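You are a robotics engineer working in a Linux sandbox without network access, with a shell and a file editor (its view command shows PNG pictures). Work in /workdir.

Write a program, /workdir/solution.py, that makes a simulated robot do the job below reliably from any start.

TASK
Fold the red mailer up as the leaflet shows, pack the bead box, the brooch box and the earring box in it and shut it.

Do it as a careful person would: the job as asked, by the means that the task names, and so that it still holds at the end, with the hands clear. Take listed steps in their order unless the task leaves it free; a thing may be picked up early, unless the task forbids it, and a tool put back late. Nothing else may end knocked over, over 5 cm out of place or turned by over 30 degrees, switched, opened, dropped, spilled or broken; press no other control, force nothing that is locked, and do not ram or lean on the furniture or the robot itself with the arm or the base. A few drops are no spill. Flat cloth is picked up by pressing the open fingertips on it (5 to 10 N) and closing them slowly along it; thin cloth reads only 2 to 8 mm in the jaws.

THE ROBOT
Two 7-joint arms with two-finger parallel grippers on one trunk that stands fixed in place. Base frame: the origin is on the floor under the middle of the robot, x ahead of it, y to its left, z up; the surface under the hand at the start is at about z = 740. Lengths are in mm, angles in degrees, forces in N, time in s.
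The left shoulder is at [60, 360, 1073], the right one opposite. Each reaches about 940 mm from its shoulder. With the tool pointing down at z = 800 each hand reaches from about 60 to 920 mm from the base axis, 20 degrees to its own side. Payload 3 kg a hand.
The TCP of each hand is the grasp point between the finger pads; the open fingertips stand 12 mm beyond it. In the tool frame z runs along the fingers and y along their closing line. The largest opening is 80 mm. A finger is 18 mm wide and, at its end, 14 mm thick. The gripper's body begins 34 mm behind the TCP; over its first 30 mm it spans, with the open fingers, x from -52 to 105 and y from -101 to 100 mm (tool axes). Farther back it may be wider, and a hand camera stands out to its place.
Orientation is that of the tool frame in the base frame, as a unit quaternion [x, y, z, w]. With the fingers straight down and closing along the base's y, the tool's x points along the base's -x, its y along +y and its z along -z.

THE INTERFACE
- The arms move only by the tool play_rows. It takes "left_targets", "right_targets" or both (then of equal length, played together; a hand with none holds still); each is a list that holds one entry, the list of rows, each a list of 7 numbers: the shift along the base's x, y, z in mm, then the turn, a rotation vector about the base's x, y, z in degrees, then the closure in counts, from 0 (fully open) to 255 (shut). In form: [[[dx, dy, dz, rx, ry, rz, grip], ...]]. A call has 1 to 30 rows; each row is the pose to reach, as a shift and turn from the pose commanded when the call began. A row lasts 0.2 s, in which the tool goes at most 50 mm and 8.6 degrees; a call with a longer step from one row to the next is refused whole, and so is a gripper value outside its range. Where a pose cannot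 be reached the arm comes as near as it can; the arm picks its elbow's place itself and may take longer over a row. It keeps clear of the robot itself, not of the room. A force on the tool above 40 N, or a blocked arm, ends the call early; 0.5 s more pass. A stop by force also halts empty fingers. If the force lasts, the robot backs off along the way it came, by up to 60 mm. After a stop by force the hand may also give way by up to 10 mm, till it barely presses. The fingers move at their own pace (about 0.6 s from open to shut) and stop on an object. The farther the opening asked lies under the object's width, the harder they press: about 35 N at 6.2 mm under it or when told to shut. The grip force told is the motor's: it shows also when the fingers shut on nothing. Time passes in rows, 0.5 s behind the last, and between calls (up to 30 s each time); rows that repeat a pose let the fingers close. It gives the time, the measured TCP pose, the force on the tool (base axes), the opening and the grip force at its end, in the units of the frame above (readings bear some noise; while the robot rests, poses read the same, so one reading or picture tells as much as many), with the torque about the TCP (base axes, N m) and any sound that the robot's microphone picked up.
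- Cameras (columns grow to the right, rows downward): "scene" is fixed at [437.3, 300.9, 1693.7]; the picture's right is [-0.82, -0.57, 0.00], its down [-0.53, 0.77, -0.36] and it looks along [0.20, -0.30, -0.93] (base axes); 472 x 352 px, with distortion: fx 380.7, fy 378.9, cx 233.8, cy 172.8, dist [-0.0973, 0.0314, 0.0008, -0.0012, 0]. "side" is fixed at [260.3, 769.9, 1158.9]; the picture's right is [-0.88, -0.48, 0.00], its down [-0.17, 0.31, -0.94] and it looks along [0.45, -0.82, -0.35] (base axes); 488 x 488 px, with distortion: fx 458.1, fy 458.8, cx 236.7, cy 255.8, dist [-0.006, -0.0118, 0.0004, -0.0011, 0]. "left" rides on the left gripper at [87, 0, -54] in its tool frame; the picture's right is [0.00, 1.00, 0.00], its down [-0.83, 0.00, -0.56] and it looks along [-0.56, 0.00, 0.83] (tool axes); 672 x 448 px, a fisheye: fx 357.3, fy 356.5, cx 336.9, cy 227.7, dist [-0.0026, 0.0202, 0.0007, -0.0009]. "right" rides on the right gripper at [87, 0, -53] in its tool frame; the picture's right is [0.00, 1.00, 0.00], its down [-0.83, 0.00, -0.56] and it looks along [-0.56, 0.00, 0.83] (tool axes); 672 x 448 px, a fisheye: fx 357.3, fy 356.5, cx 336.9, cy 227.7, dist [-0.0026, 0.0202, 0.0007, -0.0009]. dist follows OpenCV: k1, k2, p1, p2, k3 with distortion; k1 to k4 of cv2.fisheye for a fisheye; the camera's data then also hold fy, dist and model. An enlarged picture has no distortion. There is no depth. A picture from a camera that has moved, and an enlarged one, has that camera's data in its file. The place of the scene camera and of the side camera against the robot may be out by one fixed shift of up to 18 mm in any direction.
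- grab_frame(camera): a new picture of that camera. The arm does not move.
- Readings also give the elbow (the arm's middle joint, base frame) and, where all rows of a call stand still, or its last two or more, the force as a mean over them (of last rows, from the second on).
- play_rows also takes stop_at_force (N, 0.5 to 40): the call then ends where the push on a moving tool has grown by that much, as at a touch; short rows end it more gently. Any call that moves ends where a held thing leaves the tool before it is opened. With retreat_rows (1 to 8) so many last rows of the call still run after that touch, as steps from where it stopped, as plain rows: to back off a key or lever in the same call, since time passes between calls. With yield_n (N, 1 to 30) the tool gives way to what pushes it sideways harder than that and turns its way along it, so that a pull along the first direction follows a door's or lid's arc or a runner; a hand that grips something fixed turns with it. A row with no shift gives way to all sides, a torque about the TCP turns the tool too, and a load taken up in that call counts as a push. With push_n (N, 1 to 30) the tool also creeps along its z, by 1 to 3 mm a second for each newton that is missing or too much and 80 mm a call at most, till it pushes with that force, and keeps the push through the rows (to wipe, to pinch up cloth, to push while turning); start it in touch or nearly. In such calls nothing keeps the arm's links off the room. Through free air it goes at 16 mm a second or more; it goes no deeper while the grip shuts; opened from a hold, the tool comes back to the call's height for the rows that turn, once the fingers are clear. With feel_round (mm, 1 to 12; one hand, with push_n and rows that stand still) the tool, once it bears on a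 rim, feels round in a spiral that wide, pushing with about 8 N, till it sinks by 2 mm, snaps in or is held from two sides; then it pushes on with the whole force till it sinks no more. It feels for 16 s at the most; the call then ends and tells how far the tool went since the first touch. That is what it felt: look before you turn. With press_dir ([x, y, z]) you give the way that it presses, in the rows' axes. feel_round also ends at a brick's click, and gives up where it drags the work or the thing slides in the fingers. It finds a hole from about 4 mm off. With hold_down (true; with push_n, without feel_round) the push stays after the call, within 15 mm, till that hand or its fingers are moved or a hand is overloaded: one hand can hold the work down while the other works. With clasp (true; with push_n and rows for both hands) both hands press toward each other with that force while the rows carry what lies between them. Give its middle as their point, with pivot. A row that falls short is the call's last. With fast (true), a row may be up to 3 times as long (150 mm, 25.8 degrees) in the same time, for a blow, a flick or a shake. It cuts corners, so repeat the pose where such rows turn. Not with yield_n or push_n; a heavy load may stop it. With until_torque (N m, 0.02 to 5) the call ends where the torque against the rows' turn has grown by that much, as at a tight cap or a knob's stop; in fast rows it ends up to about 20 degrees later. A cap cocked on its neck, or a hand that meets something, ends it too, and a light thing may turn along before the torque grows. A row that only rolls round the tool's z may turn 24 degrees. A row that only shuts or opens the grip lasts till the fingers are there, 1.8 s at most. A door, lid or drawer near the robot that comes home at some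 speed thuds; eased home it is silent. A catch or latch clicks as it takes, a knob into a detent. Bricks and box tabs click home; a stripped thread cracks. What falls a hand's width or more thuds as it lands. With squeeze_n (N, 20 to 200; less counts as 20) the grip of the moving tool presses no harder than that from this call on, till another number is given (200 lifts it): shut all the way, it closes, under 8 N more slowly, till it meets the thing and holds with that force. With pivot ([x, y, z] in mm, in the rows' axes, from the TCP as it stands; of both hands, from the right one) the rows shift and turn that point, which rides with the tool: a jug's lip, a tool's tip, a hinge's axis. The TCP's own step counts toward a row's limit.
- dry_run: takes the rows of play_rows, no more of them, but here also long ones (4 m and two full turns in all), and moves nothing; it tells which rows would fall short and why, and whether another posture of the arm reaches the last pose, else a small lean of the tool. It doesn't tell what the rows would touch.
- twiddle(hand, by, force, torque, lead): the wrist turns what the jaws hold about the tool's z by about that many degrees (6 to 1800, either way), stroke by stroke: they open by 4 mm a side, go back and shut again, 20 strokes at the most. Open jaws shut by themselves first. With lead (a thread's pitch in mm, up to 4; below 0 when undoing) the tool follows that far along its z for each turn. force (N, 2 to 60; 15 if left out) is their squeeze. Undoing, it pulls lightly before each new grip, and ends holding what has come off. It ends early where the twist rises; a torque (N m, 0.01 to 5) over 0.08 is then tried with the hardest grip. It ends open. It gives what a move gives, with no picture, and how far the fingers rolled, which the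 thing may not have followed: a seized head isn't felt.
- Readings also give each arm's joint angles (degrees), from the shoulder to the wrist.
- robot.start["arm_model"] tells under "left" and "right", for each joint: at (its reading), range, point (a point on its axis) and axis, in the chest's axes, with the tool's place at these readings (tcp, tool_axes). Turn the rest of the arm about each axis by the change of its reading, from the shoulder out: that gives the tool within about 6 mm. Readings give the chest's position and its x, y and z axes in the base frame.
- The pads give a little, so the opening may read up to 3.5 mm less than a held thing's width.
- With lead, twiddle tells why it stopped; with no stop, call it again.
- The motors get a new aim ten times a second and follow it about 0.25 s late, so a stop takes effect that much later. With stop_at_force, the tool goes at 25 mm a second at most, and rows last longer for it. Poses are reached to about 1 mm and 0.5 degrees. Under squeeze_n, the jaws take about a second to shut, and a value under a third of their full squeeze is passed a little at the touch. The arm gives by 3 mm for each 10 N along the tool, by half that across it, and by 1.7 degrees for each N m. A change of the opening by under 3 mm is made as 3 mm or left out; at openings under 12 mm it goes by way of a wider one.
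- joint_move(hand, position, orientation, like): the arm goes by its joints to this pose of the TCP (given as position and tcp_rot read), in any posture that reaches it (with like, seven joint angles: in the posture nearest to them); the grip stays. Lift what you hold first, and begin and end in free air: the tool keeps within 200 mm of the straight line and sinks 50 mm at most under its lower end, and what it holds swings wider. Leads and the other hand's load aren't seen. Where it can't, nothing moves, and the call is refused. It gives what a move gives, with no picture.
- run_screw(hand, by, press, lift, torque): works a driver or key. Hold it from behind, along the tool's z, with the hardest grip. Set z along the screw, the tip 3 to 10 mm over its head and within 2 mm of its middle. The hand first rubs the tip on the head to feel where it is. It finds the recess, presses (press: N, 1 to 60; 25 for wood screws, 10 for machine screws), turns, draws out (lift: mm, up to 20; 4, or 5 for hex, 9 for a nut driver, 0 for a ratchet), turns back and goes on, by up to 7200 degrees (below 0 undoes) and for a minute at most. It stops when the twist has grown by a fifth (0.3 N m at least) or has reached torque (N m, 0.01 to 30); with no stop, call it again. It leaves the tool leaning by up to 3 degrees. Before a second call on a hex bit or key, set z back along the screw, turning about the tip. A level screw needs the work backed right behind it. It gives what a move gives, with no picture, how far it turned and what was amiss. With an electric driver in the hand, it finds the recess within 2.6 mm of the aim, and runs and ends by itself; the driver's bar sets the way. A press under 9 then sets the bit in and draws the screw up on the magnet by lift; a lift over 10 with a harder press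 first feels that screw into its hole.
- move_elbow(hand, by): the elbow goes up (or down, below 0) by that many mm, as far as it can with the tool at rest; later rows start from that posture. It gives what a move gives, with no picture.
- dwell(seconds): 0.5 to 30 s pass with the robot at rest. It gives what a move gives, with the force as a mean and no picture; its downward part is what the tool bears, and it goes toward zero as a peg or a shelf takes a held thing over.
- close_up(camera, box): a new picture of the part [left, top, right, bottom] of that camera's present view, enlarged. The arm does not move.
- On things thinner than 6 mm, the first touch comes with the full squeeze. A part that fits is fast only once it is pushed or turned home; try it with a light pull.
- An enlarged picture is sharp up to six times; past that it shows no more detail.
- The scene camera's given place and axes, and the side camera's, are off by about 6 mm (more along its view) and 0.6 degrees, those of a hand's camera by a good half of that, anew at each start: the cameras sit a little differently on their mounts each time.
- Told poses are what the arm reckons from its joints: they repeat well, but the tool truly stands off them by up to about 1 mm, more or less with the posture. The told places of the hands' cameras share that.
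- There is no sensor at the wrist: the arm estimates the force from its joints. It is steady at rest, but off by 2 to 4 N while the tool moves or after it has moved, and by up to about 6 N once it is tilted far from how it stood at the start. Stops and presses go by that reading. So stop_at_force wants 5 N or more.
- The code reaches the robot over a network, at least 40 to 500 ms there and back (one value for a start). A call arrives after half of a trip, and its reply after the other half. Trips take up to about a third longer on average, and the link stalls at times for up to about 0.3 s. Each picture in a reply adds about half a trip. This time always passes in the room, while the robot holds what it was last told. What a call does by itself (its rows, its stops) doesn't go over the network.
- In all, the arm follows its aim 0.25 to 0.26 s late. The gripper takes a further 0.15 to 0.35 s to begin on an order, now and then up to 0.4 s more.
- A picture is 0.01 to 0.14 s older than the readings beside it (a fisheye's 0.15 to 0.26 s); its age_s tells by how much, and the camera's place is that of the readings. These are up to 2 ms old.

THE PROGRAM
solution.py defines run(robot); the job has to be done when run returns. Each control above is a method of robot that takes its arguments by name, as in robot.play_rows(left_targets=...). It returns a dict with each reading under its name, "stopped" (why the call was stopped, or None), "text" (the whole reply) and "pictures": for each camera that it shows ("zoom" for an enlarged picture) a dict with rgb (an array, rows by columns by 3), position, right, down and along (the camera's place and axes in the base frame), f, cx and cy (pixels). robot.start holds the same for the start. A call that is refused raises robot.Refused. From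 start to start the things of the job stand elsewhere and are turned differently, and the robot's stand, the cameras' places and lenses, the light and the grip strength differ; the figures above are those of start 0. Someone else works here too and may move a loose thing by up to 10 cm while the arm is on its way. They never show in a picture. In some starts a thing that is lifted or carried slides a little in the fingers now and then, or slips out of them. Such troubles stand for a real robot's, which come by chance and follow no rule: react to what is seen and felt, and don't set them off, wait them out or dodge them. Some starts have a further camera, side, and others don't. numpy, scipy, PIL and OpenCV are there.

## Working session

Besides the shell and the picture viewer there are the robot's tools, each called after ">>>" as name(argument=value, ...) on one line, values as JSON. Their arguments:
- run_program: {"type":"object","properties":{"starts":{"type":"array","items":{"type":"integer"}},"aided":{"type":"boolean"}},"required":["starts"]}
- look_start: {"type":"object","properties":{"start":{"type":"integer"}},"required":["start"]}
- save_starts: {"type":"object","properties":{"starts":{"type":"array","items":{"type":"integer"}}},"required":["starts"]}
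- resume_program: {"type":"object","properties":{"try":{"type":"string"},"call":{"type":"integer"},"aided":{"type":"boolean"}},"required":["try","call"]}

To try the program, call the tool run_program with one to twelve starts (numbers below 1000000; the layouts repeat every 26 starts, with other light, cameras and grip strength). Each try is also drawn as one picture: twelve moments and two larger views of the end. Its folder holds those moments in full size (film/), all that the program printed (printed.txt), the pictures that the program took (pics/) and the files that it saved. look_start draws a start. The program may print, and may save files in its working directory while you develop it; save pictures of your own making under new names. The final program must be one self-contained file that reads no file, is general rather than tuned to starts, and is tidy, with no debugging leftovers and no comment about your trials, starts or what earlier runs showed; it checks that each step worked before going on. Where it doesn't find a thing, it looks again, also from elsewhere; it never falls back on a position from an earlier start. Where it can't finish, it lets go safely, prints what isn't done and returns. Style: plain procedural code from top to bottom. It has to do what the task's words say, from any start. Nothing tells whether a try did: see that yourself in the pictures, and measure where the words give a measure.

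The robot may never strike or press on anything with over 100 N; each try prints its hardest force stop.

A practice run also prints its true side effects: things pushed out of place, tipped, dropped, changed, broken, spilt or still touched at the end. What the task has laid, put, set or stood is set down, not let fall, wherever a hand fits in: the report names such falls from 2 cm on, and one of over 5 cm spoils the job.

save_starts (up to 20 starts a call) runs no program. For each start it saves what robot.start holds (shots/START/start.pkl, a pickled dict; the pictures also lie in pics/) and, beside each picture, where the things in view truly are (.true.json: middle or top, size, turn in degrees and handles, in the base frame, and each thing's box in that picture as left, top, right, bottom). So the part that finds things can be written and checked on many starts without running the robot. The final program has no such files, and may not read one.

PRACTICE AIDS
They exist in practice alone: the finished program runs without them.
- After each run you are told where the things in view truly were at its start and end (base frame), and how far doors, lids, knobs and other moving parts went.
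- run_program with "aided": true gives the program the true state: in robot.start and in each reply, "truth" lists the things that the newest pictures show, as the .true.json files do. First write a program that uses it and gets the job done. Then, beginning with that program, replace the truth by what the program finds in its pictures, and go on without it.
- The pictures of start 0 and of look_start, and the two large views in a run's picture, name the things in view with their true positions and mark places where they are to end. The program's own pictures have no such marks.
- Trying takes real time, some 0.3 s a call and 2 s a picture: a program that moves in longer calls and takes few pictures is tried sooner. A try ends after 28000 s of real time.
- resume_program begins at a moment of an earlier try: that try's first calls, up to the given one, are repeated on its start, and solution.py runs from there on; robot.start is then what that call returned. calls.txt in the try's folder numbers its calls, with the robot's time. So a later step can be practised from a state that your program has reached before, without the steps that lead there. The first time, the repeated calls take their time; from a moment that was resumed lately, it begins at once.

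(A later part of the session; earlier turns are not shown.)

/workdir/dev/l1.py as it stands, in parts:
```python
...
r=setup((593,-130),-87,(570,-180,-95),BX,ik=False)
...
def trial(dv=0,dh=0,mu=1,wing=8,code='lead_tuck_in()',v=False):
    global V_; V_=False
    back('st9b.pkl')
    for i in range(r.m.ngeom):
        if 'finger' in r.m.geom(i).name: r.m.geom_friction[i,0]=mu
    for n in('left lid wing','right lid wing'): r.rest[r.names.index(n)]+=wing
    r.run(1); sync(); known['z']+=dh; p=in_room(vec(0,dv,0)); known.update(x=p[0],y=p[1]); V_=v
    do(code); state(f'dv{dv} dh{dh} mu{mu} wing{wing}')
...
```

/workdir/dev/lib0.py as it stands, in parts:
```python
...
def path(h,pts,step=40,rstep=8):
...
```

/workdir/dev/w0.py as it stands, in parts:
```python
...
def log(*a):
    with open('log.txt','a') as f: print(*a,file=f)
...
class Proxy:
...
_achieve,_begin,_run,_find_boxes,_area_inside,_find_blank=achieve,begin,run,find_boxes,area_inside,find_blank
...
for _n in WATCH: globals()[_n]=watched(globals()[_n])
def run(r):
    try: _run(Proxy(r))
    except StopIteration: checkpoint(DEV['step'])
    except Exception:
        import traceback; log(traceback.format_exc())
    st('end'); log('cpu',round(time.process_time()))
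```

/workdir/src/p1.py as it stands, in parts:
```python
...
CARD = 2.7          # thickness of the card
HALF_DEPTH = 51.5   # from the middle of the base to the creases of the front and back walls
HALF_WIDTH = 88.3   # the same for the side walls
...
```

```bash
cd /workdir/dev; timeout 280 python l1.py 2>&1 | cut -c1-220
```

```text
lead_tuck_in()
   lid 2 tuck 42 w 97,97 M[-0.1 -0.   1.2] tilt0 F[ 0. -0. -0.] w64 {}
   lid -2 tuck 60 w 97,97 M[-0.2  0.1  1.2] tilt0 F[ 2. -1.  3.] w64 {'tuck/Rf1': 3}
   lid -0 tuck 77 w 97,97 M[-0.3  0.3  1.2] tilt0 F[ 2. -2.  4.] w65 {'tuck/Rf1': 2, 'Rpad1-710/tuck': 1, 'Rpad1710/tuck': 1}
   lid 1 tuck 93 w 97,97 M[-0.4  0.4  1.2] tilt0 F[ 3. -2.  4.] w67 {'tuck/Rf1': 4}
   lid 1 tuck 105 w 97,97 M[-0.5  0.6  1.2] tilt0 F[ 3. -2.  4.] w64 {'tuck/Rf1': 4}
   lid 4 tuck 108 w 97,97 M[-0.6  0.6  1.2] tilt0 F[ 4. -1.  5.] w54 {'lid/Rf-1': 2, 'tuck/Rf1': 5}
   lid 9 tuck 113 w 97,97 M[-0.3 -0.2  1.6] tilt0 F[3. 4. 3.] w48 {'lid/Rf-1': 16, 'tuck/Rlid wing': 3, 'tuck/Llid wing': 3, 'tuck/Rf1': 11}
   lid 25 tuck 113 w 97,97 M[-0.3 -0.7  1.5] tilt0 F[3. 3. 4.] w47 {'lid/Rf-1': 18, 'tuck/Rlid wing': 4, 'tuck/Llid wing': 4, 'tuck/Rf1': 14}
   lid 40 tuck 113 w 97,97 M[-0.5 -0.5  1.2] tilt0 F[4. 1. 6.] w47 {'lid/Rf-1': 14, 'tuck/Rlid wing': 4, 'tuck/Llid wing': 4, 'tuck/Rf1': 14}
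   lid 51 tuck 113 w 97,97 M[-0.6 -0.4  1.2] tilt0 F[ 2. -1.  6.] w47 {'lid/Rf-1': 14, 'tuck/Rlid wing': 2, 'tuck/Llid wing': 2, 'tuck/Rf1': 10}
   lid 59 tuck 113 w 97,97 M[-0.6 -0.4  1.2] tilt0 F[ 2. -1.  5.] w46 {'lid/Rf-1': 12, 'tuck/Rlid wing': 1, 'tuck/Llid wing': 1, 'tuck/Rf1': 8}
   lid 63 tuck 100 w 97,97 M[-0.7 -0.4  1.2] tilt0 F[1. 1. 6.] w60 {'front wall/tuck': 3, 'lid/Rf-1': 5}
   lid 71 tuck 99 w 97,97 M[-0.6 -0.8  1.2] tilt0 F[3. 4. 5.] w63 {'front wall/tuck': 3, 'lid/Rf-1': 5}
   lid 81 tuck 95 w 97,97 M[-0.7 -0.9  1.2] tilt0 F[0. 0. 3.] w62 {'front wall/tuck': 2}
   lid 81 tuck 95 w 97,97 M[-0.9 -0.9  1.3] tilt0 F[-2.  0.  3.] w62 {'front wall/tuck': 2, 'lid/Rf-1': 3}
   lid 81 tuck 95 w 97,97 M[-0.9 -0.9  1.3] tilt0 F[-2.  0.  3.] w62 {'front wall/tuck': 2, 'lid/Rf-1': 3}
dv0 dh0 mu1 wing8 t24 M[-1, -1, 1] y-88 F=84 B=91 lid=81 tuck=95 Lfe=89 Lbe=89 Lo=90 Lt=90 Li=90 Lw=97 Rfe=89 Rbe=89 Ro=90 Rt=90 Ri=90 Rw=97
lead_tuck_in()
   lid 2 tuck 42 w 97,97 M[-0.1 -3.   1.2] tilt0 F[ 0.  0. -0.] w64 {}
   lid -2 tuck 60 w 97,97 M[-0.2 -2.9  1.2] tilt0 F[ 2. -1.  3.] w64 {'tuck/Rf1': 3}
   lid -0 tuck 77 w 97,97 M[-0.3 -2.7  1.2] tilt0 F[ 2. -2.  4.] w65 {'tuck/Rf1': 4}
   lid 0 tuck 93 w 97,97 M[-0.4 -2.6  1.2] tilt0 F[ 3. -2.  4.] w67 {'tuck/Rf1': 4}
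   lid 0 tuck 106 w 97,97 M[-0.5 -2.4  1.2] tilt0 F[ 3. -2.  4.] w64 {'tuck/Rf1': 4}
   lid 5 tuck 109 w 97,97 M[-0.6 -2.4  1.2] tilt0 F[ 3. -1.  4.] w54 {'tuck/Rf1': 4}
   lid 5 tuck 113 w 97,97 M[-0.6 -2.8  1.3] tilt0 F[3. 4. 4.] w50 {'lid/Rf-1': 28, 'tuck/Rlid wing': 7, 'tuck/Llid wing': 7, 'tuck/Rf1': 20}
   lid 21 tuck 113 w 97,97 M[-0.7 -3.   1.2] tilt0 F[2. 3. 8.] w50 {'lid/Rf-1': 29, 'tuck/Rlid wing': 9, 'tuck/Llid wing': 9, 'tuck/Rf1': 23}
   lid 37 tuck 113 w 96,96 M[-0.8 -2.8  1.2] tilt0 F[-0. -2. 11.] w49 {'lid/Rf-1': 27, 'tuck/Rlid wing': 8, 'tuck/Llid wing': 8, 'tuck/Rf1': 21}
   lid 48 tuck 113 w 96,96 M[-0.9 -2.7  1.2] tilt0 F[ 1. -4. 10.] w48 {'lid/Rf-1': 25, 'tuck/Rlid wing': 6, 'tuck/Llid wing': 6, 'tuck/Rf1': 17}
   lid 57 tuck 113 w 96,96 M[-0.9 -2.5  1.2] tilt0 F[-1. -4.  9.] w48 {'lid/Rf-1': 21, 'tuck/Rlid wing': 4, 'tuck/Llid wing': 4, 'tuck/Rf1': 13}
   lid 62 tuck 100 w 97,97 M[-1.  -2.6  1.2] tilt0 F[1. 2. 6.] w60 {'front wall/tuck': 3, 'lid/Rf-1': 8}
   lid 70 tuck 99 w 97,97 M[-0.9 -3.1  1.2] tilt0 F[1. 5. 5.] w63 {'front wall/tuck': 3, 'lid/Rf-1': 7}
   lid 79 tuck 96 w 97,97 M[-0.6 -4.   1.2] tilt0 F[3. 6. 4.] w63 {'front wall/tuck': 2, 'lid/Rf-1': 5}
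   lid 80 tuck 96 w 97,97 M[-0.9 -4.6  1.3] tilt0 F[1. 2. 4.] w62 {'front wall/tuck': 2, 'lid/Rf-1': 4}
   lid 80 tuck 96 w 97,97 M[-0.9 -4.6  1.3] tilt0 F[1. 2. 4.] w62 {'front wall/tuck': 2, 'lid/Rf-1': 4}
dv3 dh0 mu1.5 wing8 t45 M[-1, -5, 1] y-88 F=84 B=91 lid=80 tuck=96 Lfe=89 Lbe=89 Lo=90 Lt=90 Li=90 Lw=97 Rfe=89 Rbe=89 Ro=90 Rt=90 Ri=90 Rw=97
lead_tuck_in()
   lid 2 tuck 42 w 97,97 M[-0.1  3.   1.2] tilt0 F[ 0. -0. -0.] w64 {}
   lid 2 tuck 42 w 97,97 M[-0.2  3.   1.2] tilt0 F[ 0.  0. -0.] w64 {}
   lid 2 tuck 42 w 97,97 M[-0.3  3.   1.2] tilt0 F[ 0. -0. -0.] w64 {}
   lid 2 tuck 43 w 97,97 M[-0.3  3.   1.2] tilt0 F[ 0. -0.  0.] w67 {}
   ! mv lead_tuck_in hit {'tuck flap/right body': 2.1}
   lid -2 tuck 60 w 97,97 M[-0.4  3.1  1.2] tilt0 F[ 0. -1.  3.] w64 {'tuck/Rbody': 1, 'tuck/Rf1': 3}
   ! mv lead_tuck_in hit {'tuck flap/right body': 7.5}
   lid -12 tuck 61 w 97,97 M[-0.8  1.9  1.1] tilt0 F[ 2. 15. 26.] w62 {'lid/Rf-1': 33, 'Rpad-1-710/lid': 4, 'Rpad-1710/lid': 2, 'tuck/Rbody': 15, 'tuck/Rf1': 36}
   ! mv lead_tuck_in hit {'tuck flap/right body': 7.9}
   lid -2 tuck 58 w 97,97 M[-1.1  0.7  1.1] tilt0 F[ 1. 15. 30.] w64 {'lid/Rf-1': 46, 'tuck/Rbody': 15, 'tuck/Rf1': 31}
   ! mv lead_tuck_in hit {'tuck flap/right body': 8.0}
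   lid 12 tuck 60 w 97,97 M[-1.3 -0.5  1.1] tilt0 F[-4. 12. 32.] w64 {'lid/Rf-1': 39, 'Rpad-1-710/lid': 4, 'Rpad-1710/lid': 3, 'tuck/Rbody': 14, 'tuck/Rf1': 33}
   ! mv lead_tuck_in hit {'tuck flap/right body': 11.3}
   lid 25 tuck 64 w 97,97 M[ 0.3 -4.2  1.1] tilt0 F[ 4.  3. 37.] w62 {'lid/Rf-1': 37, 'Rpad-1-710/lid': 10, 'tuck/Rbody': 20, 'tuck/Rf1': 33}
   ! mv lead_tuck_in hit {'tuck flap/right body': 15.9} force right row 2 [ -5. -22.  41.]
TROUBLE the right hand met something
dv-3 dh0 mu1.5 wing8 t59 M[2, -15, 1] y-89 F=85 B=91 lid=25 tuck=73 Lfe=89 Lbe=89 Lo=89 Lt=90 Li=90 Lw=97 Rfe=89 Rbe=89 Ro=90 Rt=90 Ri=90 Rw=97
```

```bash
cd /workdir/dev; cat > l3.py <<'E'
import l1
from l1 import *
b0=l1.back
def back2(f):
    b0(f); i=r.names.index('back wall'); r.rest[i]=91; r.rest[r.names.index('front wall')]=90
l1.back=back2
import sys
for a in eval(sys.argv[1]): trial(*a,v=len(sys.argv)>2)
E
(timeout 280 python l3.py "[(0,0,1),(3,0,1.5),(-3,0,1.5)]" v > o1.txt 2>&1 &  timeout 280 python l3.py "[(2,2,0.6),(-2,-2,0.6),(-2,2,1.5,0),(2,-2,1.5,0)]" > o2.txt 2>&1; wait); cut -c1-200 o1.txt o2.txt
```

```text
lead_tuck_in()
   lid 2 tuck 42 w 97,97 M[-0.1 -0.   1.2] tilt0 F[ 0.  0. -0.] w64 {}
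   lid 1 tuck 58 w 97,97 M[-0.2  0.   1.2] tilt0 F[ 1. -1.  2.] w64 {'tuck/Rf1': 2}
   lid 2 tuck 74 w 97,97 M[-0.3  0.2  1.2] tilt0 F[ 2. -1.  4.] w64 {'tuck/Rf1': 3}
   lid 3 tuck 91 w 97,97 M[-0.4  0.3  1.2] tilt0 F[ 3. -2.  4.] w67 {'tuck/Rf1': 4}
   lid 3 tuck 104 w 97,97 M[-0.5  0.4  1.2] tilt0 F[ 3. -2.  4.] w64 {'tuck/Rf1': 4}
   lid 3 tuck 108 w 97,97 M[-0.6  0.5  1.2] tilt0 F[ 4. -1.  5.] w54 {'lid/Rf-1': 2, 'tuck/Rf1': 5}
   lid 9 tuck 113 w 97,97 M[-0.4 -0.3  1.6] tilt0 F[3. 4. 3.] w48 {'lid/Rf-1': 17, 'tuck/Rlid wing': 3, 'tuck/Llid wing': 3, 'tuck/Rf1': 12}
   lid 24 tuck 113 w 97,97 M[-0.3 -0.8  1.4] tilt0 F[4. 3. 4.] w48 {'lid/Rf-1': 19, 'tuck/Rlid wing': 4, 'tuck/Llid wing': 4, 'tuck/Rf1': 15}
   lid 40 tuck 113 w 97,97 M[-0.5 -0.6  1.2] tilt0 F[3. 1. 6.] w47 {'lid/Rf-1': 16, 'tuck/Rlid wing': 3, 'tuck/Llid wing': 3, 'tuck/Rf1': 12}
   lid 51 tuck 113 w 97,97 M[-0.6 -0.5  1.2] tilt0 F[ 2. -1.  6.] w47 {'lid/Rf-1': 14, 'tuck/Rlid wing': 2, 'tuck/Llid wing': 3, 'tuck/Rf1': 11}
   lid 59 tuck 113 w 97,97 M[-0.7 -0.4  1.2] tilt0 F[ 3. -1.  5.] w46 {'lid/Rf-1': 11, 'tuck/Rlid wing': 1, 'tuck/Llid wing': 2, 'tuck/Rf1': 8}
   lid 63 tuck 100 w 97,97 M[-0.7 -0.4  1.2] tilt0 F[1. 1. 6.] w60 {'front wall/tuck': 3, 'lid/Rf-1': 5}
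   lid 71 tuck 99 w 97,97 M[-0.7 -0.8  1.2] tilt0 F[3. 4. 5.] w63 {'front wall/tuck': 3, 'lid/Rf-1': 5}
   lid 81 tuck 95 w 97,97 M[-0.7 -1.   1.2] tilt0 F[1. 0. 3.] w62 {'front wall/tuck': 2, 'lid/Rf-1': 3}
   lid 81 tuck 95 w 97,97 M[-0.9 -1.   1.3] tilt0 F[-2.  0.  3.] w62 {'front wall/tuck': 2, 'lid/Rf-1': 3}
   lid 81 tuck 95 w 97,97 M[-0.9 -1.   1.3] tilt0 F[-2.  0.  3.] w62 {'front wall/tuck': 2, 'lid/Rf-1': 3}
dv0 dh0 mu1 wing8 t24 M[-1, -1, 1] y-88 F=84 B=91 lid=81 tuck=95 Lfe=89 Lbe=89 Lo=90 Lt=90 Li=90 Lw=97 Rfe=89 Rbe=89 Ro=90 Rt=90 Ri=90 Rw=97
lead_tuck_in()
   lid 2 tuck 42 w 97,97 M[-0.1 -3.   1.2] tilt0 F[ 0. -0. -0.] w64 {}
   lid 1 tuck 58 w 97,97 M[-0.2 -3.   1.2] tilt0 F[ 1. -1.  2.] w64 {'tuck/Rf1': 2}
   lid 2 tuck 74 w 97,97 M[-0.3 -2.8  1.2] tilt0 F[ 2. -1.  4.] w64 {'tuck/Rf1': 3}
   lid 2 tuck 91 w 97,97 M[-0.4 -2.7  1.2] tilt0 F[ 3. -2.  4.] w67 {'tuck/Rf1': 4}
   lid 2 tuck 105 w 97,97 M[-0.5 -2.5  1.2] tilt0 F[ 3. -2.  4.] w64 {'tuck/Rf1': 4}
   lid 3 tuck 109 w 97,97 M[-0.6 -2.5  1.2] tilt0 F[ 4. -0.  7.] w54 {'lid/Rf-1': 3, 'tuck/Rf1': 4}
   lid 5 tuck 113 w 97,97 M[-0.7 -2.9  1.2] tilt0 F[4. 5. 6.] w50 {'lid/Rf-1': 30, 'tuck/Rlid wing': 6, 'tuck/Llid wing': 6, 'tuck/Rf1': 17}
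   lid 21 tuck 113 w 97,97 M[-0.8 -3.1  1.2] tilt0 F[ 3.  3. 10.] w49 {'lid/Rf-1': 30, 'tuck/Rlid wing': 8, 'tuck/Llid wing': 8, 'tuck/Rf1': 21}
   lid 37 tuck 113 w 97,96 M[-0.9 -3.   1.2] tilt0 F[ 2. -2. 12.] w49 {'lid/Rf-1': 27, 'tuck/Rlid wing': 7, 'tuck/Llid wing': 8, 'tuck/Rf1': 20}
   lid 48 tuck 113 w 96,96 M[-1.  -2.8  1.2] tilt0 F[ 3. -4. 12.] w48 {'lid/Rf-1': 25, 'tuck/Rlid wing': 5, 'tuck/Llid wing': 6, 'tuck/Rf1': 16}
   lid 57 tuck 113 w 96,96 M[-1.  -2.6  1.2] tilt0 F[ 1. -4. 10.] w48 {'lid/Rf-1': 21, 'tuck/Rlid wing': 4, 'tuck/Llid wing': 4, 'tuck/Rf1': 13}
   lid 62 tuck 100 w 97,97 M[-1.1 -2.7  1.2] tilt0 F[1. 2. 6.] w60 {'front wall/tuck': 3, 'lid/Rf-1': 6}
   lid 70 tuck 99 w 97,97 M[-1.  -3.2  1.2] tilt0 F[2. 5. 5.] w63 {'front wall/tuck': 3, 'lid/Rf-1': 6}
   lid 79 tuck 96 w 97,97 M[-0.7 -4.1  1.2] tilt0 F[3. 6. 4.] w63 {'front wall/tuck': 2, 'lid/Rf-1': 5}
   lid 80 tuck 96 w 97,97 M[-1.1 -4.7  1.3] tilt0 F[1. 2. 4.] w62 {'front wall/tuck': 2, 'lid/Rf-1': 4}
   lid 80 tuck 96 w 97,97 M[-1.3 -4.9  1.3] tilt0 F[-1.  1.  4.] w62 {'front wall/tuck': 2, 'lid/Rf-1': 4}
dv3 dh0 mu1.5 wing8 t45 M[-1, -5, 1] y-88 F=84 B=91 lid=80 tuck=96 Lfe=89 Lbe=89 Lo=90 Lt=90 Li=90 Lw=97 Rfe=89 Rbe=89 Ro=90 Rt=90 Ri=90 Rw=97
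lead_tuck_in()
   lid 2 tuck 42 w 97,97 M[-0.1  3.   1.2] tilt0 F[ 0.  0. -0.] w64 {}
   lid 1 tuck 58 w 97,97 M[-0.2  3.   1.2] tilt0 F[ 1. -1.  3.] w64 {'tuck/Rf1': 2}
   lid 2 tuck 75 w 97,97 M[-0.3  3.2  1.2] tilt0 F[ 2. -1.  4.] w64 {'tuck/Rf1': 4}
   lid 2 tuck 92 w 97,97 M[-0.4  3.3  1.2] tilt0 F[ 3. -2.  4.] w67 {'tuck/Rf1': 4}
   lid 2 tuck 104 w 97,97 M[-0.5  3.4  1.2] tilt0 F[ 3. -2.  4.] w64 {'tuck/Rf1': 4}
   lid 2 tuck 107 w 97,97 M[-0.6  3.5  1.2] tilt0 F[ 5. -0.  8.] w54 {'lid/Rf-1': 3, 'tuck/Rf1': 5}
   lid 12 tuck 112 w 97,97 M[-0.2  2.4  1.8] tilt0 F[3. 6. 3.] w47 {'lid/Rf-1': 14, 'tuck/Rf1': 6}
   lid 27 tuck 113 w 97,97 M[-0.   1.5  1.9] tilt0 F[2. 6. 3.] w46 {'lid/Rf-1': 12, 'tuck/Rf1': 6}
   lid 42 tuck 113 w 97,97 M[-0.   1.3  1.7] tilt0 F[3. 3. 3.] w46 {'lid/Rf-1': 10, 'tuck/Rf1': 6}
   lid 53 tuck 113 w 97,97 M[-0.   1.2  1.5] tilt0 F[3. 2. 4.] w46 {'lid/Rf-1': 8, 'tuck/Rf1': 5}
   lid 61 tuck 112 w 97,97 M[-0.1  1.1  1.4] tilt0 F[3. 1. 3.] w46 {'lid/Rf-1': 7, 'tuck/Rf1': 5}
   lid 64 tuck 100 w 97,97 M[-0.1  1.2  1.2] tilt0 F[ 3. -1.  7.] w60 {'front wall/tuck': 3, 'lid/Rf-1': 5}
   lid 72 tuck 99 w 97,97 M[-0.2  1.   1.2] tilt0 F[1. 5. 4.] w63 {'front wall/tuck': 3, 'lid/Rf-1': 6}
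   lid 80 tuck 95 w 97,97 M[-0.   0.4  1.2] tilt0 F[2. 5. 4.] w63 {'front wall/tuck': 2, 'lid/Rf-1': 4}
   lid 80 tuck 95 w 97,97 M[-0.3 -0.1  1.3] tilt0 F[0. 2. 4.] w62 {'front wall/tuck': 2, 'lid/Rf-1': 4}
   lid 81 tuck 95 w 97,97 M[-0.3 -0.1  1.3] tilt0 F[0. 1. 4.] w62 {'front wall/tuck': 2, 'lid/Rf-1': 4}
dv-3 dh0 mu1.5 wing8 t65 M[0, 0, 1] y-89 F=84 B=91 lid=81 tuck=95 Lfe=89 Lbe=89 Lo=90 Lt=90 Li=90 Lw=97 Rfe=89 Rbe=89 Ro=90 Rt=90 Ri=90 Rw=97
lead_tuck_in()
dv2 dh2 mu0.6 wing8 t24 M[-2, -2, -1] y-87 F=84 B=91 lid=78 tuck=96 Lfe=89 Lbe=89 Lo=90 Lt=90 Li=90 Lw=97 Rfe=89 Rbe=89 Ro=90 Rt=90 Ri=90 Rw=97
lead_tuck_in()
dv-2 dh-2 mu0.6 wing8 t44 M[-1, 1, 3] y-88 F=84 B=91 lid=83 tuck=94 Lfe=89 Lbe=89 Lo=90 Lt=90 Li=90 Lw=97 Rfe=89 Rbe=89 Ro=90 Rt=90 Ri=90 Rw=97
lead_tuck_in()
dv-2 dh2 mu1.5 wing0 t65 M[-1, -1, -1] y-89 F=84 B=91 lid=78 tuck=96 Lfe=89 Lbe=89 Lo=90 Lt=90 Li=90 Lw=89 Rfe=89 Rbe=89 Ro=90 Rt=90 Ri=90 Rw=89
lead_tuck_in()
dv2 dh-2 mu1.5 wing0 t85 M[-1, -5, 3] y-89 F=84 B=91 lid=82 tuck=95 Lfe=89 Lbe=89 Lo=90 Lt=90 Li=90 Lw=89 Rfe=89 Rbe=89 Ro=90 Rt=90 Ri=90 Rw=89
```

```bash
cd /workdir/dev; cat go.sh mk.py
```

```text
cd /workdir/dev; python mk.py "$@" watch=pry_front_up,carry_to_workplace,raise_back,overfold_back,overfold_front,fold_ears,raise_flap,nudge_back_wall,roll_flap,set_box_in,crease_tuck,fold_wing,lead_tuck_in,press_lid_home; grep -c . ../solution.py; date
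"""mk.py [w1] [until=N] [from=runs/xxx/ckNN_CCC.txt] [watch=a,b] | final"""
import sys,glob
a=dict((x.split('=')+[''])[:2] for x in sys.argv[1:]); s=''.join(open(f).read() for f in sorted(glob.glob('/workdir/src/p*.py')))
if 'final' not in a:
    s+=f"\nRESUME={open(a['from']).read()!r}\n" if 'from' in a else "\nRESUME=''\n"
    s+=f"UNTIL={a.get('until',99)}\nWATCH={[w for w in a.get('watch','').split(',') if w]}\n"+open('/workdir/dev/w0.py').read()
    for k in a:
        if k[0]=='w' and k[1:].isdigit(): s+=open(f'/workdir/dev/{k}.py').read()
open('/workdir/solution.py','w').write(s); compile(s,'s','exec')
```

```bash
cd /workdir/dev; python - <<'E'
s=open('w0.py').read()
s=s.replace("""def run(r):
    try: _run(Proxy(r))""","""def wall():
    import os; open('clock.txt','w').write('x'); return os.path.getmtime('clock.txt')-BUILT
def run(r):
    log('wall',round(wall()))
    if wall()>LATEST: log('SKIPPED'); return
    try: _run(Proxy(r))""").replace("log('cpu',round(time.process_time()))","log('cpu',round(time.process_time()),'wall',round(wall()))")
open('w0.py','w').write(s)
s=open('mk.py').read()
s=s.replace("import sys,glob","import sys,glob,time").replace("""    s+=f"UNTIL=""","""    s+=f"BUILT={time.time()}\\nLATEST={a.get('latest',1e9)}\\n"
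    s+=f"UNTIL=""")
open('mk.py','w').write(s)
E
sh go.sh w2 latest=780
```

```text
1381
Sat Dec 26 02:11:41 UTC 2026
```

>>> run_program(starts=[57,77,44,38,60,59], aided=true)

```text
start 57: the program ran to its end; ended at 1062 s after 478 calls; force stops 0; side effects: buffing cloth was pushed out of place; picture: runs/034_start57/film.png
truly, at the start (base frame, mm): red mailer middle [635.0, -174.0, 742.0], turned -131.0 degrees; bead box middle [707.0, 108.0, 754.0], turned -148.0 degrees; red mailer inside top [638.0, -177.0, 743.0], turned -131.0 degrees; brooch box middle [671.0, 177.0, 754.0], turned -152.0 degrees; earring box middle [634.0, 246.0, 754.0], turned -157.0 degrees; narrow plywood board middle [671.0, 177.0, 743.0], turned -152.0 degrees; red mailer back wall middle [698.0, -229.0, 742.0], turned to 0.1 degrees (shut 90.0, open 0.0); red mailer right back ear middle [626.0, -309.0, 742.0], turned to -0.0 degrees (shut 90.0, open 0.0); red mailer right outer wall middle [557.0, -265.0, 742.0], turned to -0.0 degrees (shut 90.0, open 0.0); red mailer right wall top middle [534.0, -292.0, 742.0], turned to 0.0 degrees (shut 90.0, open 0.0); red mailer front wall middle [572.0, -120.0, 742.0], turned to 0.0 degrees (shut 90.0, open 0.0); red mailer right front ear middle [503.0, -202.0, 742.0], turned to -0.0 degrees (shut 90.0, open 0.0); red mailer lid middle [759.0, -282.0, 742.0], turned to 0.2 degrees (shut 90.0, open 0.0); red mailer right lid wing middle [694.0, -357.0, 742.0], turned to -0.0 degrees (shut 90.0, open 0.0); red mailer left back ear middle [767.0, -146.0, 742.0], turned to -0.0 degrees (shut 90.0, open 0.0); red mailer right inner wall middle [512.0, -317.0, 742.0], turned to 0.0 degrees (shut 90.0, open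 0.0)
truly, at the end (base frame, mm): red mailer middle [578.0, -195.0, 741.0], turned -95.0 degrees; bead box middle [578.0, -149.0, 751.0], turned 176.0 degrees; red mailer inside top [582.0, -195.0, 743.0], turned -95.0 degrees; brooch box middle [572.0, -235.0, 751.0], turned -95.0 degrees; earring box middle [575.0, -188.0, 751.0], turned 176.0 degrees; red mailer right wall top middle [570.0, -280.0, 805.0], turned to 86.8 degrees (shut 90.0, open 0.0); red mailer left wall top middle [585.0, -110.0, 804.0], turned to 94.3 degrees (shut 90.0, open 0.0); red mailer right outer wall middle [570.0, -283.0, 773.0], turned to 89.6 degrees (shut 90.0, open 0.0); red mailer right front ear middle [541.0, -277.0, 772.0], turned to 89.4 degrees (shut 90.0, open 0.0); red mailer right inner wall middle [570.0, -276.0, 774.0], turned to 92.6 degrees (shut 90.0, open 0.0); red mailer right lid wing middle [573.0, -268.0, 780.0], turned to 98.7 degrees (shut 90.0, open 0.0); red mailer right back ear middle [598.0, -282.0, 771.0], turned to 89.5 degrees (shut 90.0, open 0.0); red mailer left outer wall middle [585.0, -107.0, 773.0], turned to 89.6 degrees (shut 90.0, open 0.0); red mailer left front ear middle [556.0, -107.0, 772.0], turned to 89.4 degrees (shut 90.0, open 0.0); red mailer left inner wall middle [585.0, -114.0, 773.0], turned to 85.0 degrees (shut 90.0, open 0.0); red mailer left lid wing middle [586.0, -122.0, 780.0], turned to 98.8 degrees (shut 90.0, open 0.0)
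truly, parts that move: red mailer back wall turns from 90 (shut) to 0 (open) degrees: 0.1 at the start, -0 to 142.1 on the way, 90.9 at the end; red mailer right back ear turns from 90 (shut) to 0 (open) degrees: -0 at the start, -12.3 to 136.4 on the way, 89.5 at the end; red mailer right outer wall turns from 90 (shut) to 0 (open) degrees: -0 at the start, -0.9 to 90.4 on the way, 89.6 at the end; red mailer right wall top turns from 90 (shut) to 0 (open) degrees: 0 at the start, -0.7 to 90.4 on the way, 86.8 at the end; red mailer front wall turns from 90 (shut) to 0 (open) degrees: 0 at the start, 0 to 141.9 on the way, 89.4 at the end; red mailer right front ear turns from 90 (shut) to 0 (open) degrees: -0 at the start, -11.2 to 132.4 on the way, 89.4 at the end; red mailer lid turns from 90 (shut) to 0 (open) degrees: 0.2 at the start, -0.9 to 91 on the way, 91 at the end; red mailer right lid wing turns from 90 (shut) to 0 (open) degrees: -0 at the start, -1.4 to 165.9 on the way, 98.7 at the end
Trouble: the back wall did not come up.
Trouble: the left wing does not stay in.
The mailer is folded, packed and shut.

start 77: the program ran to its end; ended at 854 s after 415 calls; force stops 0; side effects: none; picture: runs/034_start77/film.png
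truly, at the start (base frame, mm): red mailer middle [627.0, -218.0, 742.0], turned -134.0 degrees; bead box middle [550.0, 104.0, 754.0], turned 83.0 degrees; red mailer inside top [630.0, -220.0, 743.0], turned -134.0 degrees; brooch box middle [626.0, 88.0, 754.0], turned 78.0 degrees; earring box middle [703.0, 73.0, 754.0], turned 74.0 degrees; narrow plywood board middle [626.0, 88.0, 743.0], turned 78.0 degrees; red mailer right wall top middle [519.0, -328.0, 742.0], turned to 0.0 degrees (shut 90.0, open 0.0); red mailer right front ear middle [494.0, -238.0, 742.0], turned to -0.0 degrees (shut 90.0, open 0.0); red mailer right inner wall middle [495.0, -353.0, 742.0], turned to 0.0 degrees (shut 90.0, open 0.0); red mailer right outer wall middle [543.0, -304.0, 742.0], turned to -0.0 degrees (shut 90.0, open 0.0); red mailer right back ear middle [610.0, -352.0, 742.0], turned to -0.0 degrees (shut 90.0, open 0.0); red mailer front wall middle [568.0, -160.0, 742.0], turned to 0.0 degrees (shut 90.0, open 0.0); red mailer back wall middle [687.0, -276.0, 742.0], turned to 0.1 degrees (shut 90.0, open 0.0); red mailer right lid wing middle [675.0, -404.0, 742.0], turned to -0.0 degrees (shut 90.0, open 0.0); mailer leaflet middle [915.0, 165.0, 873.0], turned -90.0 degrees; green clay slug middle [552.0, 495.0, 752.0], turned -90.0 degrees
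truly, at the end (base frame, mm): red mailer middle [575.0, -233.0, 741.0], turned -94.0 degrees; bead box middle [576.0, -187.0, 751.0], turned 176.0 degrees; red mailer inside top [579.0, -233.0, 743.0], turned -94.0 degrees; brooch box middle [568.0, -273.0, 751.0], turned 84.0 degrees; earring box middle [572.0, -226.0, 751.0], turned -5.0 degrees; narrow plywood board middle [627.0, 88.0, 743.0], turned 78.0 degrees; red mailer right wall top middle [568.0, -318.0, 805.0], turned to 87.8 degrees (shut 90.0, open 0.0); red mailer left wall top middle [581.0, -148.0, 804.0], turned to 94.6 degrees (shut 90.0, open 0.0); red mailer right outer wall middle [568.0, -321.0, 773.0], turned to 89.6 degrees (shut 90.0, open 0.0); red mailer left outer wall middle [581.0, -145.0, 773.0], turned to 89.6 degrees (shut 90.0, open 0.0); red mailer right front ear middle [539.0, -316.0, 772.0], turned to 89.4 degrees (shut 90.0, open 0.0); red mailer left front ear middle [552.0, -146.0, 772.0], turned to 89.4 degrees (shut 90.0, open 0.0); red mailer right inner wall middle [569.0, -314.0, 774.0], turned to 91.5 degrees (shut 90.0, open 0.0); red mailer right lid wing middle [570.0, -306.0, 782.0], turned to 99.1 degrees (shut 90.0, open 0.0); red mailer left lid wing middle [581.0, -158.0, 781.0], turned to 94.9 degrees (shut 90.0, open 0.0); red mailer left inner wall middle [580.0, -152.0, 773.0], turned to 84.7 degrees (shut 90.0, open 0.0)
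truly, parts that move: red mailer right wall top turns from 90 (shut) to 0 (open) degrees: 0 at the start, -0.5 to 90.3 on the way, 87.8 at the end; red mailer right front ear turns from 90 (shut) to 0 (open) degrees: -0 at the start, -13 to 131 on the way, 89.4 at the end; red mailer right inner wall turns from 90 (shut) to 0 (open) degrees: 0 at the start, 0 to 111 on the way, 91.5 at the end; red mailer right outer wall turns from 90 (shut) to 0 (open) degrees: -0 at the start, -1.5 to 90.4 on the way, 89.6 at the end; red mailer right back ear turns from 90 (shut) to 0 (open) degrees: -0 at the start, -18.6 to 133.8 on the way, 89.5 at the end; red mailer front wall turns from 90 (shut) to 0 (open) degrees: 0 at the start, 0 to 142.7 on the way, 89.2 at the end; red mailer back wall turns from 90 (shut) to 0 (open) degrees: 0.1 at the start, 0 to 144.6 on the way, 91.1 at the end; red mailer right lid wing turns from 90 (shut) to 0 (open) degrees: -0 at the start, -1.3 to 166.7 on the way, 99.1 at the end
The mailer is folded, packed and shut.

start 44: the program ran to its end; ended at 764 s after 382 calls; force stops 0; side effects: none; picture: runs/034_start44/film.png
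truly, at the start (base frame, mm): red mailer middle [509.0, -101.0, 741.0], turned -127.0 degrees; bead box middle [732.0, 210.0, 754.0], turned 44.0 degrees; red mailer inside top [512.0, -104.0, 743.0], turned -127.0 degrees; brooch box middle [782.0, 150.0, 754.0], turned 39.0 degrees; earring box middle [831.0, 89.0, 754.0], turned 35.0 degrees; red mailer left front ear middle [508.0, 33.0, 741.0], turned to -0.0 degrees (shut 90.0, open 0.0); red mailer lid middle [640.0, -200.0, 741.0], turned to -0.0 degrees (shut 90.0, open 0.0); red mailer right lid wing middle [580.0, -280.0, 741.0], turned to 0.0 degrees (shut 90.0, open 0.0); red mailer back wall middle [575.0, -151.0, 741.0], turned to -0.0 degrees (shut 90.0, open 0.0); red mailer left inner wall middle [622.0, 49.0, 741.0], turned to -0.0 degrees (shut 90.0, open 0.0); red mailer right back ear middle [510.0, -236.0, 741.0], turned to 0.0 degrees (shut 90.0, open 0.0); red mailer left wall top middle [602.0, 22.0, 741.0], turned to -0.0 degrees (shut 90.0, open 0.0); red mailer tuck flap middle [703.0, -247.0, 741.0], turned to -0.0 degrees (shut 90.0, open 0.0); red mailer left outer wall middle [581.0, -6.0, 741.0], turned to -0.0 degrees (shut 90.0, open 0.0); red mailer left lid wing middle [700.0, -120.0, 741.0], turned to 0.0 degrees (shut 90.0, open 0.0); red mailer right outer wall middle [437.0, -197.0, 741.0], turned to -0.0 degrees (shut 90.0, open 0.0)
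truly, at the end (base frame, mm): red mailer middle [498.0, -301.0, 741.0], turned -102.0 degrees; bead box middle [512.0, -243.0, 751.0], turned -15.0 degrees; red mailer inside top [502.0, -302.0, 743.0], turned -102.0 degrees; brooch box middle [486.0, -331.0, 751.0], turned 72.0 degrees; earring box middle [567.0, -79.0, 748.0], turned 173.0 degrees; red mailer right lid wing middle [521.0, -408.0, 854.0], turned to 0.4 degrees (shut 90.0, open 0.0); narrow plywood board middle [783.0, 149.0, 743.0], turned 39.0 degrees; red mailer tuck flap middle [532.0, -308.0, 931.0], turned to 0.8 degrees (shut 90.0, open 0.0); red mailer right wall top middle [481.0, -385.0, 805.0], turned to 89.4 degrees (shut 90.0, open 0.0); red mailer right outer wall middle [480.0, -388.0, 773.0], turned to 89.6 degrees (shut 90.0, open 0.0); red mailer right front ear middle [453.0, -379.0, 772.0], turned to 89.4 degrees (shut 90.0, open 0.0); red mailer right inner wall middle [482.0, -381.0, 774.0], turned to 90.0 degrees (shut 90.0, open 0.0); red mailer right back ear middle [509.0, -390.0, 771.0], turned to 89.5 degrees (shut 90.0, open 0.0); red mailer lid middle [541.0, -310.0, 854.0], turned to 6.3 degrees (shut 90.0, open 0.0); red mailer front wall middle [448.0, -291.0, 773.0], turned to 90.1 degrees (shut 90.0, open 0.0); red mailer back wall middle [548.0, -312.0, 773.0], turned to 90.9 degrees (shut 90.0, open 0.0)
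truly, parts that move: red mailer left front ear turns from 90 (shut) to 0 (open) degrees: -0 at the start, -9.1 to 138.2 on the way, 89.4 at the end; red mailer lid turns from 90 (shut) to 0 (open) degrees: -0 at the start, -1.6 to 7.5 on the way, 6.3 at the end; red mailer right lid wing turns from 90 (shut) to 0 (open) degrees: 0 at the start, 0 to 0.6 on the way, 0.4 at the end; red mailer back wall turns from 90 (shut) to 0 (open) degrees: -0 at the start, -0 to 143.4 on the way, 90.9 at the end; red mailer left inner wall turns from 90 (shut) to 0 (open) degrees: -0 at the start, -0 to 110.7 on the way, 89.1 at the end; red mailer right back ear turns from 90 (shut) to 0 (open) degrees: 0 at the start, -15.8 to 136 on the way, 89.5 at the end; red mailer left wall top turns from 90 (shut) to 0 (open) degrees: -0 at the start, -0.7 to 99 on the way, 90.2 at the end; red mailer tuck flap turns from 90 (shut) to 0 (open) degrees: -0 at the start, -0 to 3 on the way, 0.8 at the end
Trouble: the left hand met something.
Trouble: the left hand met something.

start 38: the program ran to its end; ended at 605 s after 311 calls; force stops 0; side effects: none; picture: runs/034_start38/film.png
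truly, at the start (base frame, mm): red mailer middle [620.0, -257.0, 741.0], turned -82.0 degrees; bead box middle [625.0, 37.0, 754.0], turned -167.0 degrees; red mailer inside top [624.0, -256.0, 743.0], turned -82.0 degrees; brooch box middle [614.0, 115.0, 754.0], turned -172.0 degrees; earring box middle [602.0, 192.0, 754.0], turned -176.0 degrees; narrow plywood board middle [614.0, 115.0, 743.0], turned -172.0 degrees; red mailer front wall middle [538.0, -268.0, 741.0], turned to 0.0 degrees (shut 90.0, open 0.0); red mailer left front ear middle [524.0, -161.0, 741.0], turned to -0.0 degrees (shut 90.0, open 0.0); red mailer left inner wall middle [594.0, -70.0, 741.0], turned to -0.0 degrees (shut 90.0, open 0.0); red mailer left outer wall middle [603.0, -138.0, 741.0], turned to -0.0 degrees (shut 90.0, open 0.0); red mailer right front ear middle [553.0, -374.0, 741.0], turned to -0.0 degrees (shut 90.0, open 0.0); red mailer left wall top middle [599.0, -103.0, 741.0], turned to -0.0 degrees (shut 90.0, open 0.0); red mailer back wall middle [702.0, -245.0, 741.0], turned to -0.0 degrees (shut 90.0, open 0.0); red mailer right outer wall middle [636.0, -376.0, 741.0], turned to -0.0 degrees (shut 90.0, open 0.0); red mailer left back ear middle [686.0, -139.0, 741.0], turned to 0.0 degrees (shut 90.0, open 0.0); red mailer right wall top middle [641.0, -410.0, 741.0], turned to -0.0 degrees (shut 90.0, open 0.0)
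truly, at the end (base frame, mm): red mailer middle [274.0, -415.0, 86.0], turned -133.0 degrees; bead box middle [625.0, 37.0, 754.0], turned -167.0 degrees; red mailer inside top [271.0, -413.0, 88.0], turned -133.0 degrees; brooch box middle [614.0, 115.0, 754.0], turned -172.0 degrees; earring box middle [602.0, 192.0, 754.0], turned -176.0 degrees; green clay slug middle [552.0, 445.0, 752.0], turned -90.0 degrees; yellow clay slug middle [608.0, 445.0, 752.0], turned -90.0 degrees; purple clay slug middle [552.0, 500.0, 752.0], turned -90.0 degrees; white glazed tile middle [580.0, 500.0, 743.0], turned -90.0 degrees; red clay slug middle [608.0, 500.0, 752.0], turned -90.0 degrees; orange clay slug middle [552.0, 555.0, 752.0], turned -90.0 degrees; blue clay slug middle [608.0, 555.0, 752.0], turned -90.0 degrees; narrow plywood board middle [614.0, 115.0, 743.0], turned -172.0 degrees; threaded spindle middle [700.0, 570.0, 797.0], turned -90.0 degrees; hand wheel middle [705.0, 475.0, 746.0], turned -90.0 degrees
truly, parts that move: red mailer front wall turns from 90 (shut) to 0 (open) degrees: 0 at the start, 0 to 141.7 on the way, 81.7 at the end; red mailer left front ear turns from 90 (shut) to 0 (open) degrees: -0 at the start, -10.8 to 134.3 on the way, 79 at the end; red mailer left inner wall turns from 90 (shut) to 0 (open) degrees: -0 at the start, -0 to 2.2 on the way, 1.1 at the end; red mailer left outer wall turns from 90 (shut) to 0 (open) degrees: -0 at the start, -0.7 to 5.7 on the way, 0.6 at the end; red mailer right front ear turns from 90 (shut) to 0 (open) degrees: -0 at the start, -10.8 to 134.7 on the way, 88.7 at the end; red mailer left wall top turns from 90 (shut) to 0 (open) degrees: -0 at the start, -0.6 to 2.5 on the way, 1.1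 at the end; red mailer back wall turns from 90 (shut) to 0 (open) degrees: -0 at the start, -0 to 142.9 on the way, 81.6 at the end; red mailer right outer wall turns from 90 (shut) to 0 (open) degrees: -0 at the start, -1.2 to 90.4 on the way, 86.5 at the end
Trouble: a pose is out of reach.
Trouble: a pose is out of reach.
Trouble: a pose is out of reach.
Trouble: a pose is out of reach.
Not done: the right wall; the left wall; packing the bead box; packing the brooch box; packing the earring box; shutting the lid.

start 60: the program ran to its end; ended at 902 s after 412 calls; force stops 0; side effects: none; picture: runs/034_start60/film.png
truly, at the start (base frame, mm): red mailer middle [631.0, -169.0, 742.0], turned -119.0 degrees; bead box middle [544.0, 204.0, 754.0], turned 75.0 degrees; red mailer inside top [635.0, -171.0, 743.0], turned -119.0 degrees; brooch box middle [617.0, 178.0, 754.0], turned 70.0 degrees; earring box middle [691.0, 152.0, 754.0], turned 66.0 degrees; red mailer right front ear middle [507.0, -223.0, 742.0], turned to -0.0 degrees (shut 90.0, open 0.0); red mailer right wall top middle [555.0, -305.0, 742.0], turned to 0.0 degrees (shut 90.0, open 0.0); red mailer right outer wall middle [572.0, -274.0, 742.0], turned to -0.0 degrees (shut 90.0, open 0.0); red mailer right inner wall middle [539.0, -334.0, 742.0], turned to 0.0 degrees (shut 90.0, open 0.0); narrow plywood board middle [617.0, 178.0, 743.0], turned 70.0 degrees; red mailer front wall middle [559.0, -129.0, 742.0], turned to 0.0 degrees (shut 90.0, open 0.0); red mailer right back ear middle [650.0, -303.0, 742.0], turned to -0.0 degrees (shut 90.0, open 0.0); red mailer back wall middle [704.0, -210.0, 742.0], turned to 0.1 degrees (shut 90.0, open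 0.0); red mailer left front ear middle [613.0, -36.0, 742.0], turned to 0.0 degrees (shut 90.0, open 0.0); red mailer right lid wing middle [725.0, -337.0, 742.0], turned to -0.0 degrees (shut 90.0, open 0.0); red mailer left outer wall middle [690.0, -65.0, 742.0], turned to -0.0 degrees (shut 90.0, open 0.0)
truly, at the end (base frame, mm): red mailer middle [573.0, -189.0, 741.0], turned -94.0 degrees; bead box middle [573.0, -143.0, 751.0], turned 177.0 degrees; red mailer inside top [577.0, -189.0, 743.0], turned -94.0 degrees; brooch box middle [565.0, -229.0, 751.0], turned 87.0 degrees; earring box middle [568.0, -182.0, 751.0], turned -3.0 degrees; red mailer left wall top middle [578.0, -104.0, 804.0], turned to 94.6 degrees (shut 90.0, open 0.0); red mailer right wall top middle [567.0, -274.0, 805.0], turned to 88.4 degrees (shut 90.0, open 0.0); narrow plywood board middle [617.0, 178.0, 743.0], turned 70.0 degrees; red mailer left outer wall middle [578.0, -100.0, 773.0], turned to 89.6 degrees (shut 90.0, open 0.0); red mailer right outer wall middle [567.0, -277.0, 773.0], turned to 89.6 degrees (shut 90.0, open 0.0); red mailer left front ear middle [549.0, -102.0, 772.0], turned to 89.4 degrees (shut 90.0, open 0.0); red mailer right front ear middle [538.0, -272.0, 772.0], turned to 89.4 degrees (shut 90.0, open 0.0); red mailer left lid wing middle [578.0, -115.0, 781.0], turned to 97.9 degrees (shut 90.0, open 0.0); red mailer right inner wall middle [567.0, -270.0, 774.0], turned to 90.9 degrees (shut 90.0, open 0.0); red mailer left inner wall middle [578.0, -107.0, 773.0], turned to 84.7 degrees (shut 90.0, open 0.0); red mailer right lid wing middle [568.0, -262.0, 781.0], turned to 97.4 degrees (shut 90.0, open 0.0)
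truly, parts that move: red mailer right front ear turns from 90 (shut) to 0 (open) degrees: -0 at the start, -9.1 to 129.4 on the way, 89.4 at the end; red mailer right wall top turns from 90 (shut) to 0 (open) degrees: 0 at the start, -0.5 to 91 on the way, 88.4 at the end; red mailer right outer wall turns from 90 (shut) to 0 (open) degrees: -0 at the start, -1.2 to 90.4 on the way, 89.6 at the end; red mailer right inner wall turns from 90 (shut) to 0 (open) degrees: 0 at the start, 0 to 110.8 on the way, 90.9 at the end; red mailer front wall turns from 90 (shut) to 0 (open) degrees: 0 at the start, 0 to 140.9 on the way, 89.2 at the end; red mailer right back ear turns from 90 (shut) to 0 (open) degrees: -0 at the start, -18.7 to 137.8 on the way, 89.4 at the end; red mailer back wall turns from 90 (shut) to 0 (open) degrees: 0.1 at the start, 0 to 144.6 on the way, 91.1 at the end; red mailer left front ear turns from 90 (shut) to 0 (open) degrees: 0 at the start, -9.1 to 135.9 on the way, 89.4 at the end
The mailer is folded, packed and shut.

start 59: the program ran to its end; ended at 1082 s after 428 calls; force stops 0; side effects: order box lid is still touched; order box left roll is still touched; picture: runs/034_start59/film.png
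truly, at the start (base frame, mm): red mailer middle [633.0, -189.0, 741.0], turned -87.0 degrees; bead box middle [543.0, 298.0, 754.0], turned 23.0 degrees; red mailer inside top [637.0, -189.0, 743.0], turned -87.0 degrees; brooch box middle [567.0, 224.0, 754.0], turned 18.0 degrees; earring box middle [592.0, 150.0, 754.0], turned 14.0 degrees; red mailer front wall middle [550.0, -194.0, 741.0], turned to 0.0 degrees (shut 90.0, open 0.0); red mailer right outer wall middle [640.0, -309.0, 741.0], turned to -0.0 degrees (shut 90.0, open 0.0); red mailer right front ear middle [557.0, -301.0, 741.0], turned to -0.0 degrees (shut 90.0, open 0.0); red mailer back wall middle [716.0, -185.0, 741.0], turned to -0.0 degrees (shut 90.0, open 0.0); red mailer right wall top middle [642.0, -344.0, 741.0], turned to -0.0 degrees (shut 90.0, open 0.0); red mailer right back ear middle [720.0, -292.0, 741.0], turned to 0.0 degrees (shut 90.0, open 0.0); red mailer right inner wall middle [643.0, -378.0, 741.0], turned to -0.0 degrees (shut 90.0, open 0.0); red mailer left outer wall middle [626.0, -69.0, 741.0], turned to -0.0 degrees (shut 90.0, open 0.0); red mailer left front ear middle [545.0, -86.0, 741.0], turned to -0.0 degrees (shut 90.0, open 0.0); red mailer left back ear middle [708.0, -77.0, 741.0], turned to 0.0 degrees (shut 90.0, open 0.0); red mailer lid middle [797.0, -180.0, 741.0], turned to -0.0 degrees (shut 90.0, open 0.0)
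truly, at the end (base frame, mm): red mailer middle [589.0, -192.0, 741.0], turned -91.0 degrees; bead box middle [586.0, -147.0, 751.0], turned -1.0 degrees; red mailer inside top [593.0, -192.0, 743.0], turned -91.0 degrees; brooch box middle [586.0, -232.0, 751.0], turned 0.0 degrees; earring box middle [585.0, -185.0, 751.0], turned -1.0 degrees; red mailer left wall top middle [591.0, -107.0, 804.0], turned to 94.9 degrees (shut 90.0, open 0.0); red mailer left lid wing middle [587.0, -118.0, 796.0], turned to 96.1 degrees (shut 90.0, open 0.0); red mailer tuck flap middle [542.0, -191.0, 803.0], turned to 102.5 degrees (shut 90.0, open 0.0); red mailer lid middle [591.0, -192.0, 818.0], turned to 73.3 degrees (shut 90.0, open 0.0); red mailer left outer wall middle [591.0, -104.0, 773.0], turned to 89.6 degrees (shut 90.0, open 0.0); red mailer left inner wall middle [591.0, -111.0, 773.0], turned to 84.4 degrees (shut 90.0, open 0.0); red mailer left back ear middle [619.0, -108.0, 771.0], turned to 89.5 degrees (shut 90.0, open 0.0); red mailer left front ear middle [562.0, -107.0, 772.0], turned to 89.4 degrees (shut 90.0, open 0.0); red mailer front wall middle [537.0, -191.0, 773.0], turned to 89.6 degrees (shut 90.0, open 0.0); red mailer right lid wing middle [584.0, -266.0, 796.0], turned to 98.3 degrees (shut 90.0, open 0.0); red mailer right wall top middle [587.0, -277.0, 805.0], turned to 87.3 degrees (shut 90.0, open 0.0)
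truly, parts that move: red mailer front wall turns from 90 (shut) to 0 (open) degrees: 0 at the start, 0 to 140.6 on the way, 89.6 at the end; red mailer right outer wall turns from 90 (shut) to 0 (open) degrees: -0 at the start, -1.7 to 90.4 on the way, 89.6 at the end; red mailer right front ear turns from 90 (shut) to 0 (open) degrees: -0 at the start, -8.4 to 130.5 on the way, 89.4 at the end; red mailer back wall turns from 90 (shut) to 0 (open) degrees: -0 at the start, -0 to 142.8 on the way, 91.2 at the end; red mailer right wall top turns from 90 (shut) to 0 (open) degrees: -0 at the start, -0.6 to 90.6 on the way, 87.3 at the end; red mailer right back ear turns from 90 (shut) to 0 (open) degrees: 0 at the start, -13.8 to 137.1 on the way, 89.4 at the end; red mailer right inner wall turns from 90 (shut) to 0 (open) degrees: -0 at the start, -0.1 to 111 on the way, 91 at the end; red mailer left outer wall turns from 90 (shut) to 0 (open) degrees: -0 at the start, -1.2 to 90.4 on the way, 89.6 at the end
Trouble: the right wing does not stay in.
```

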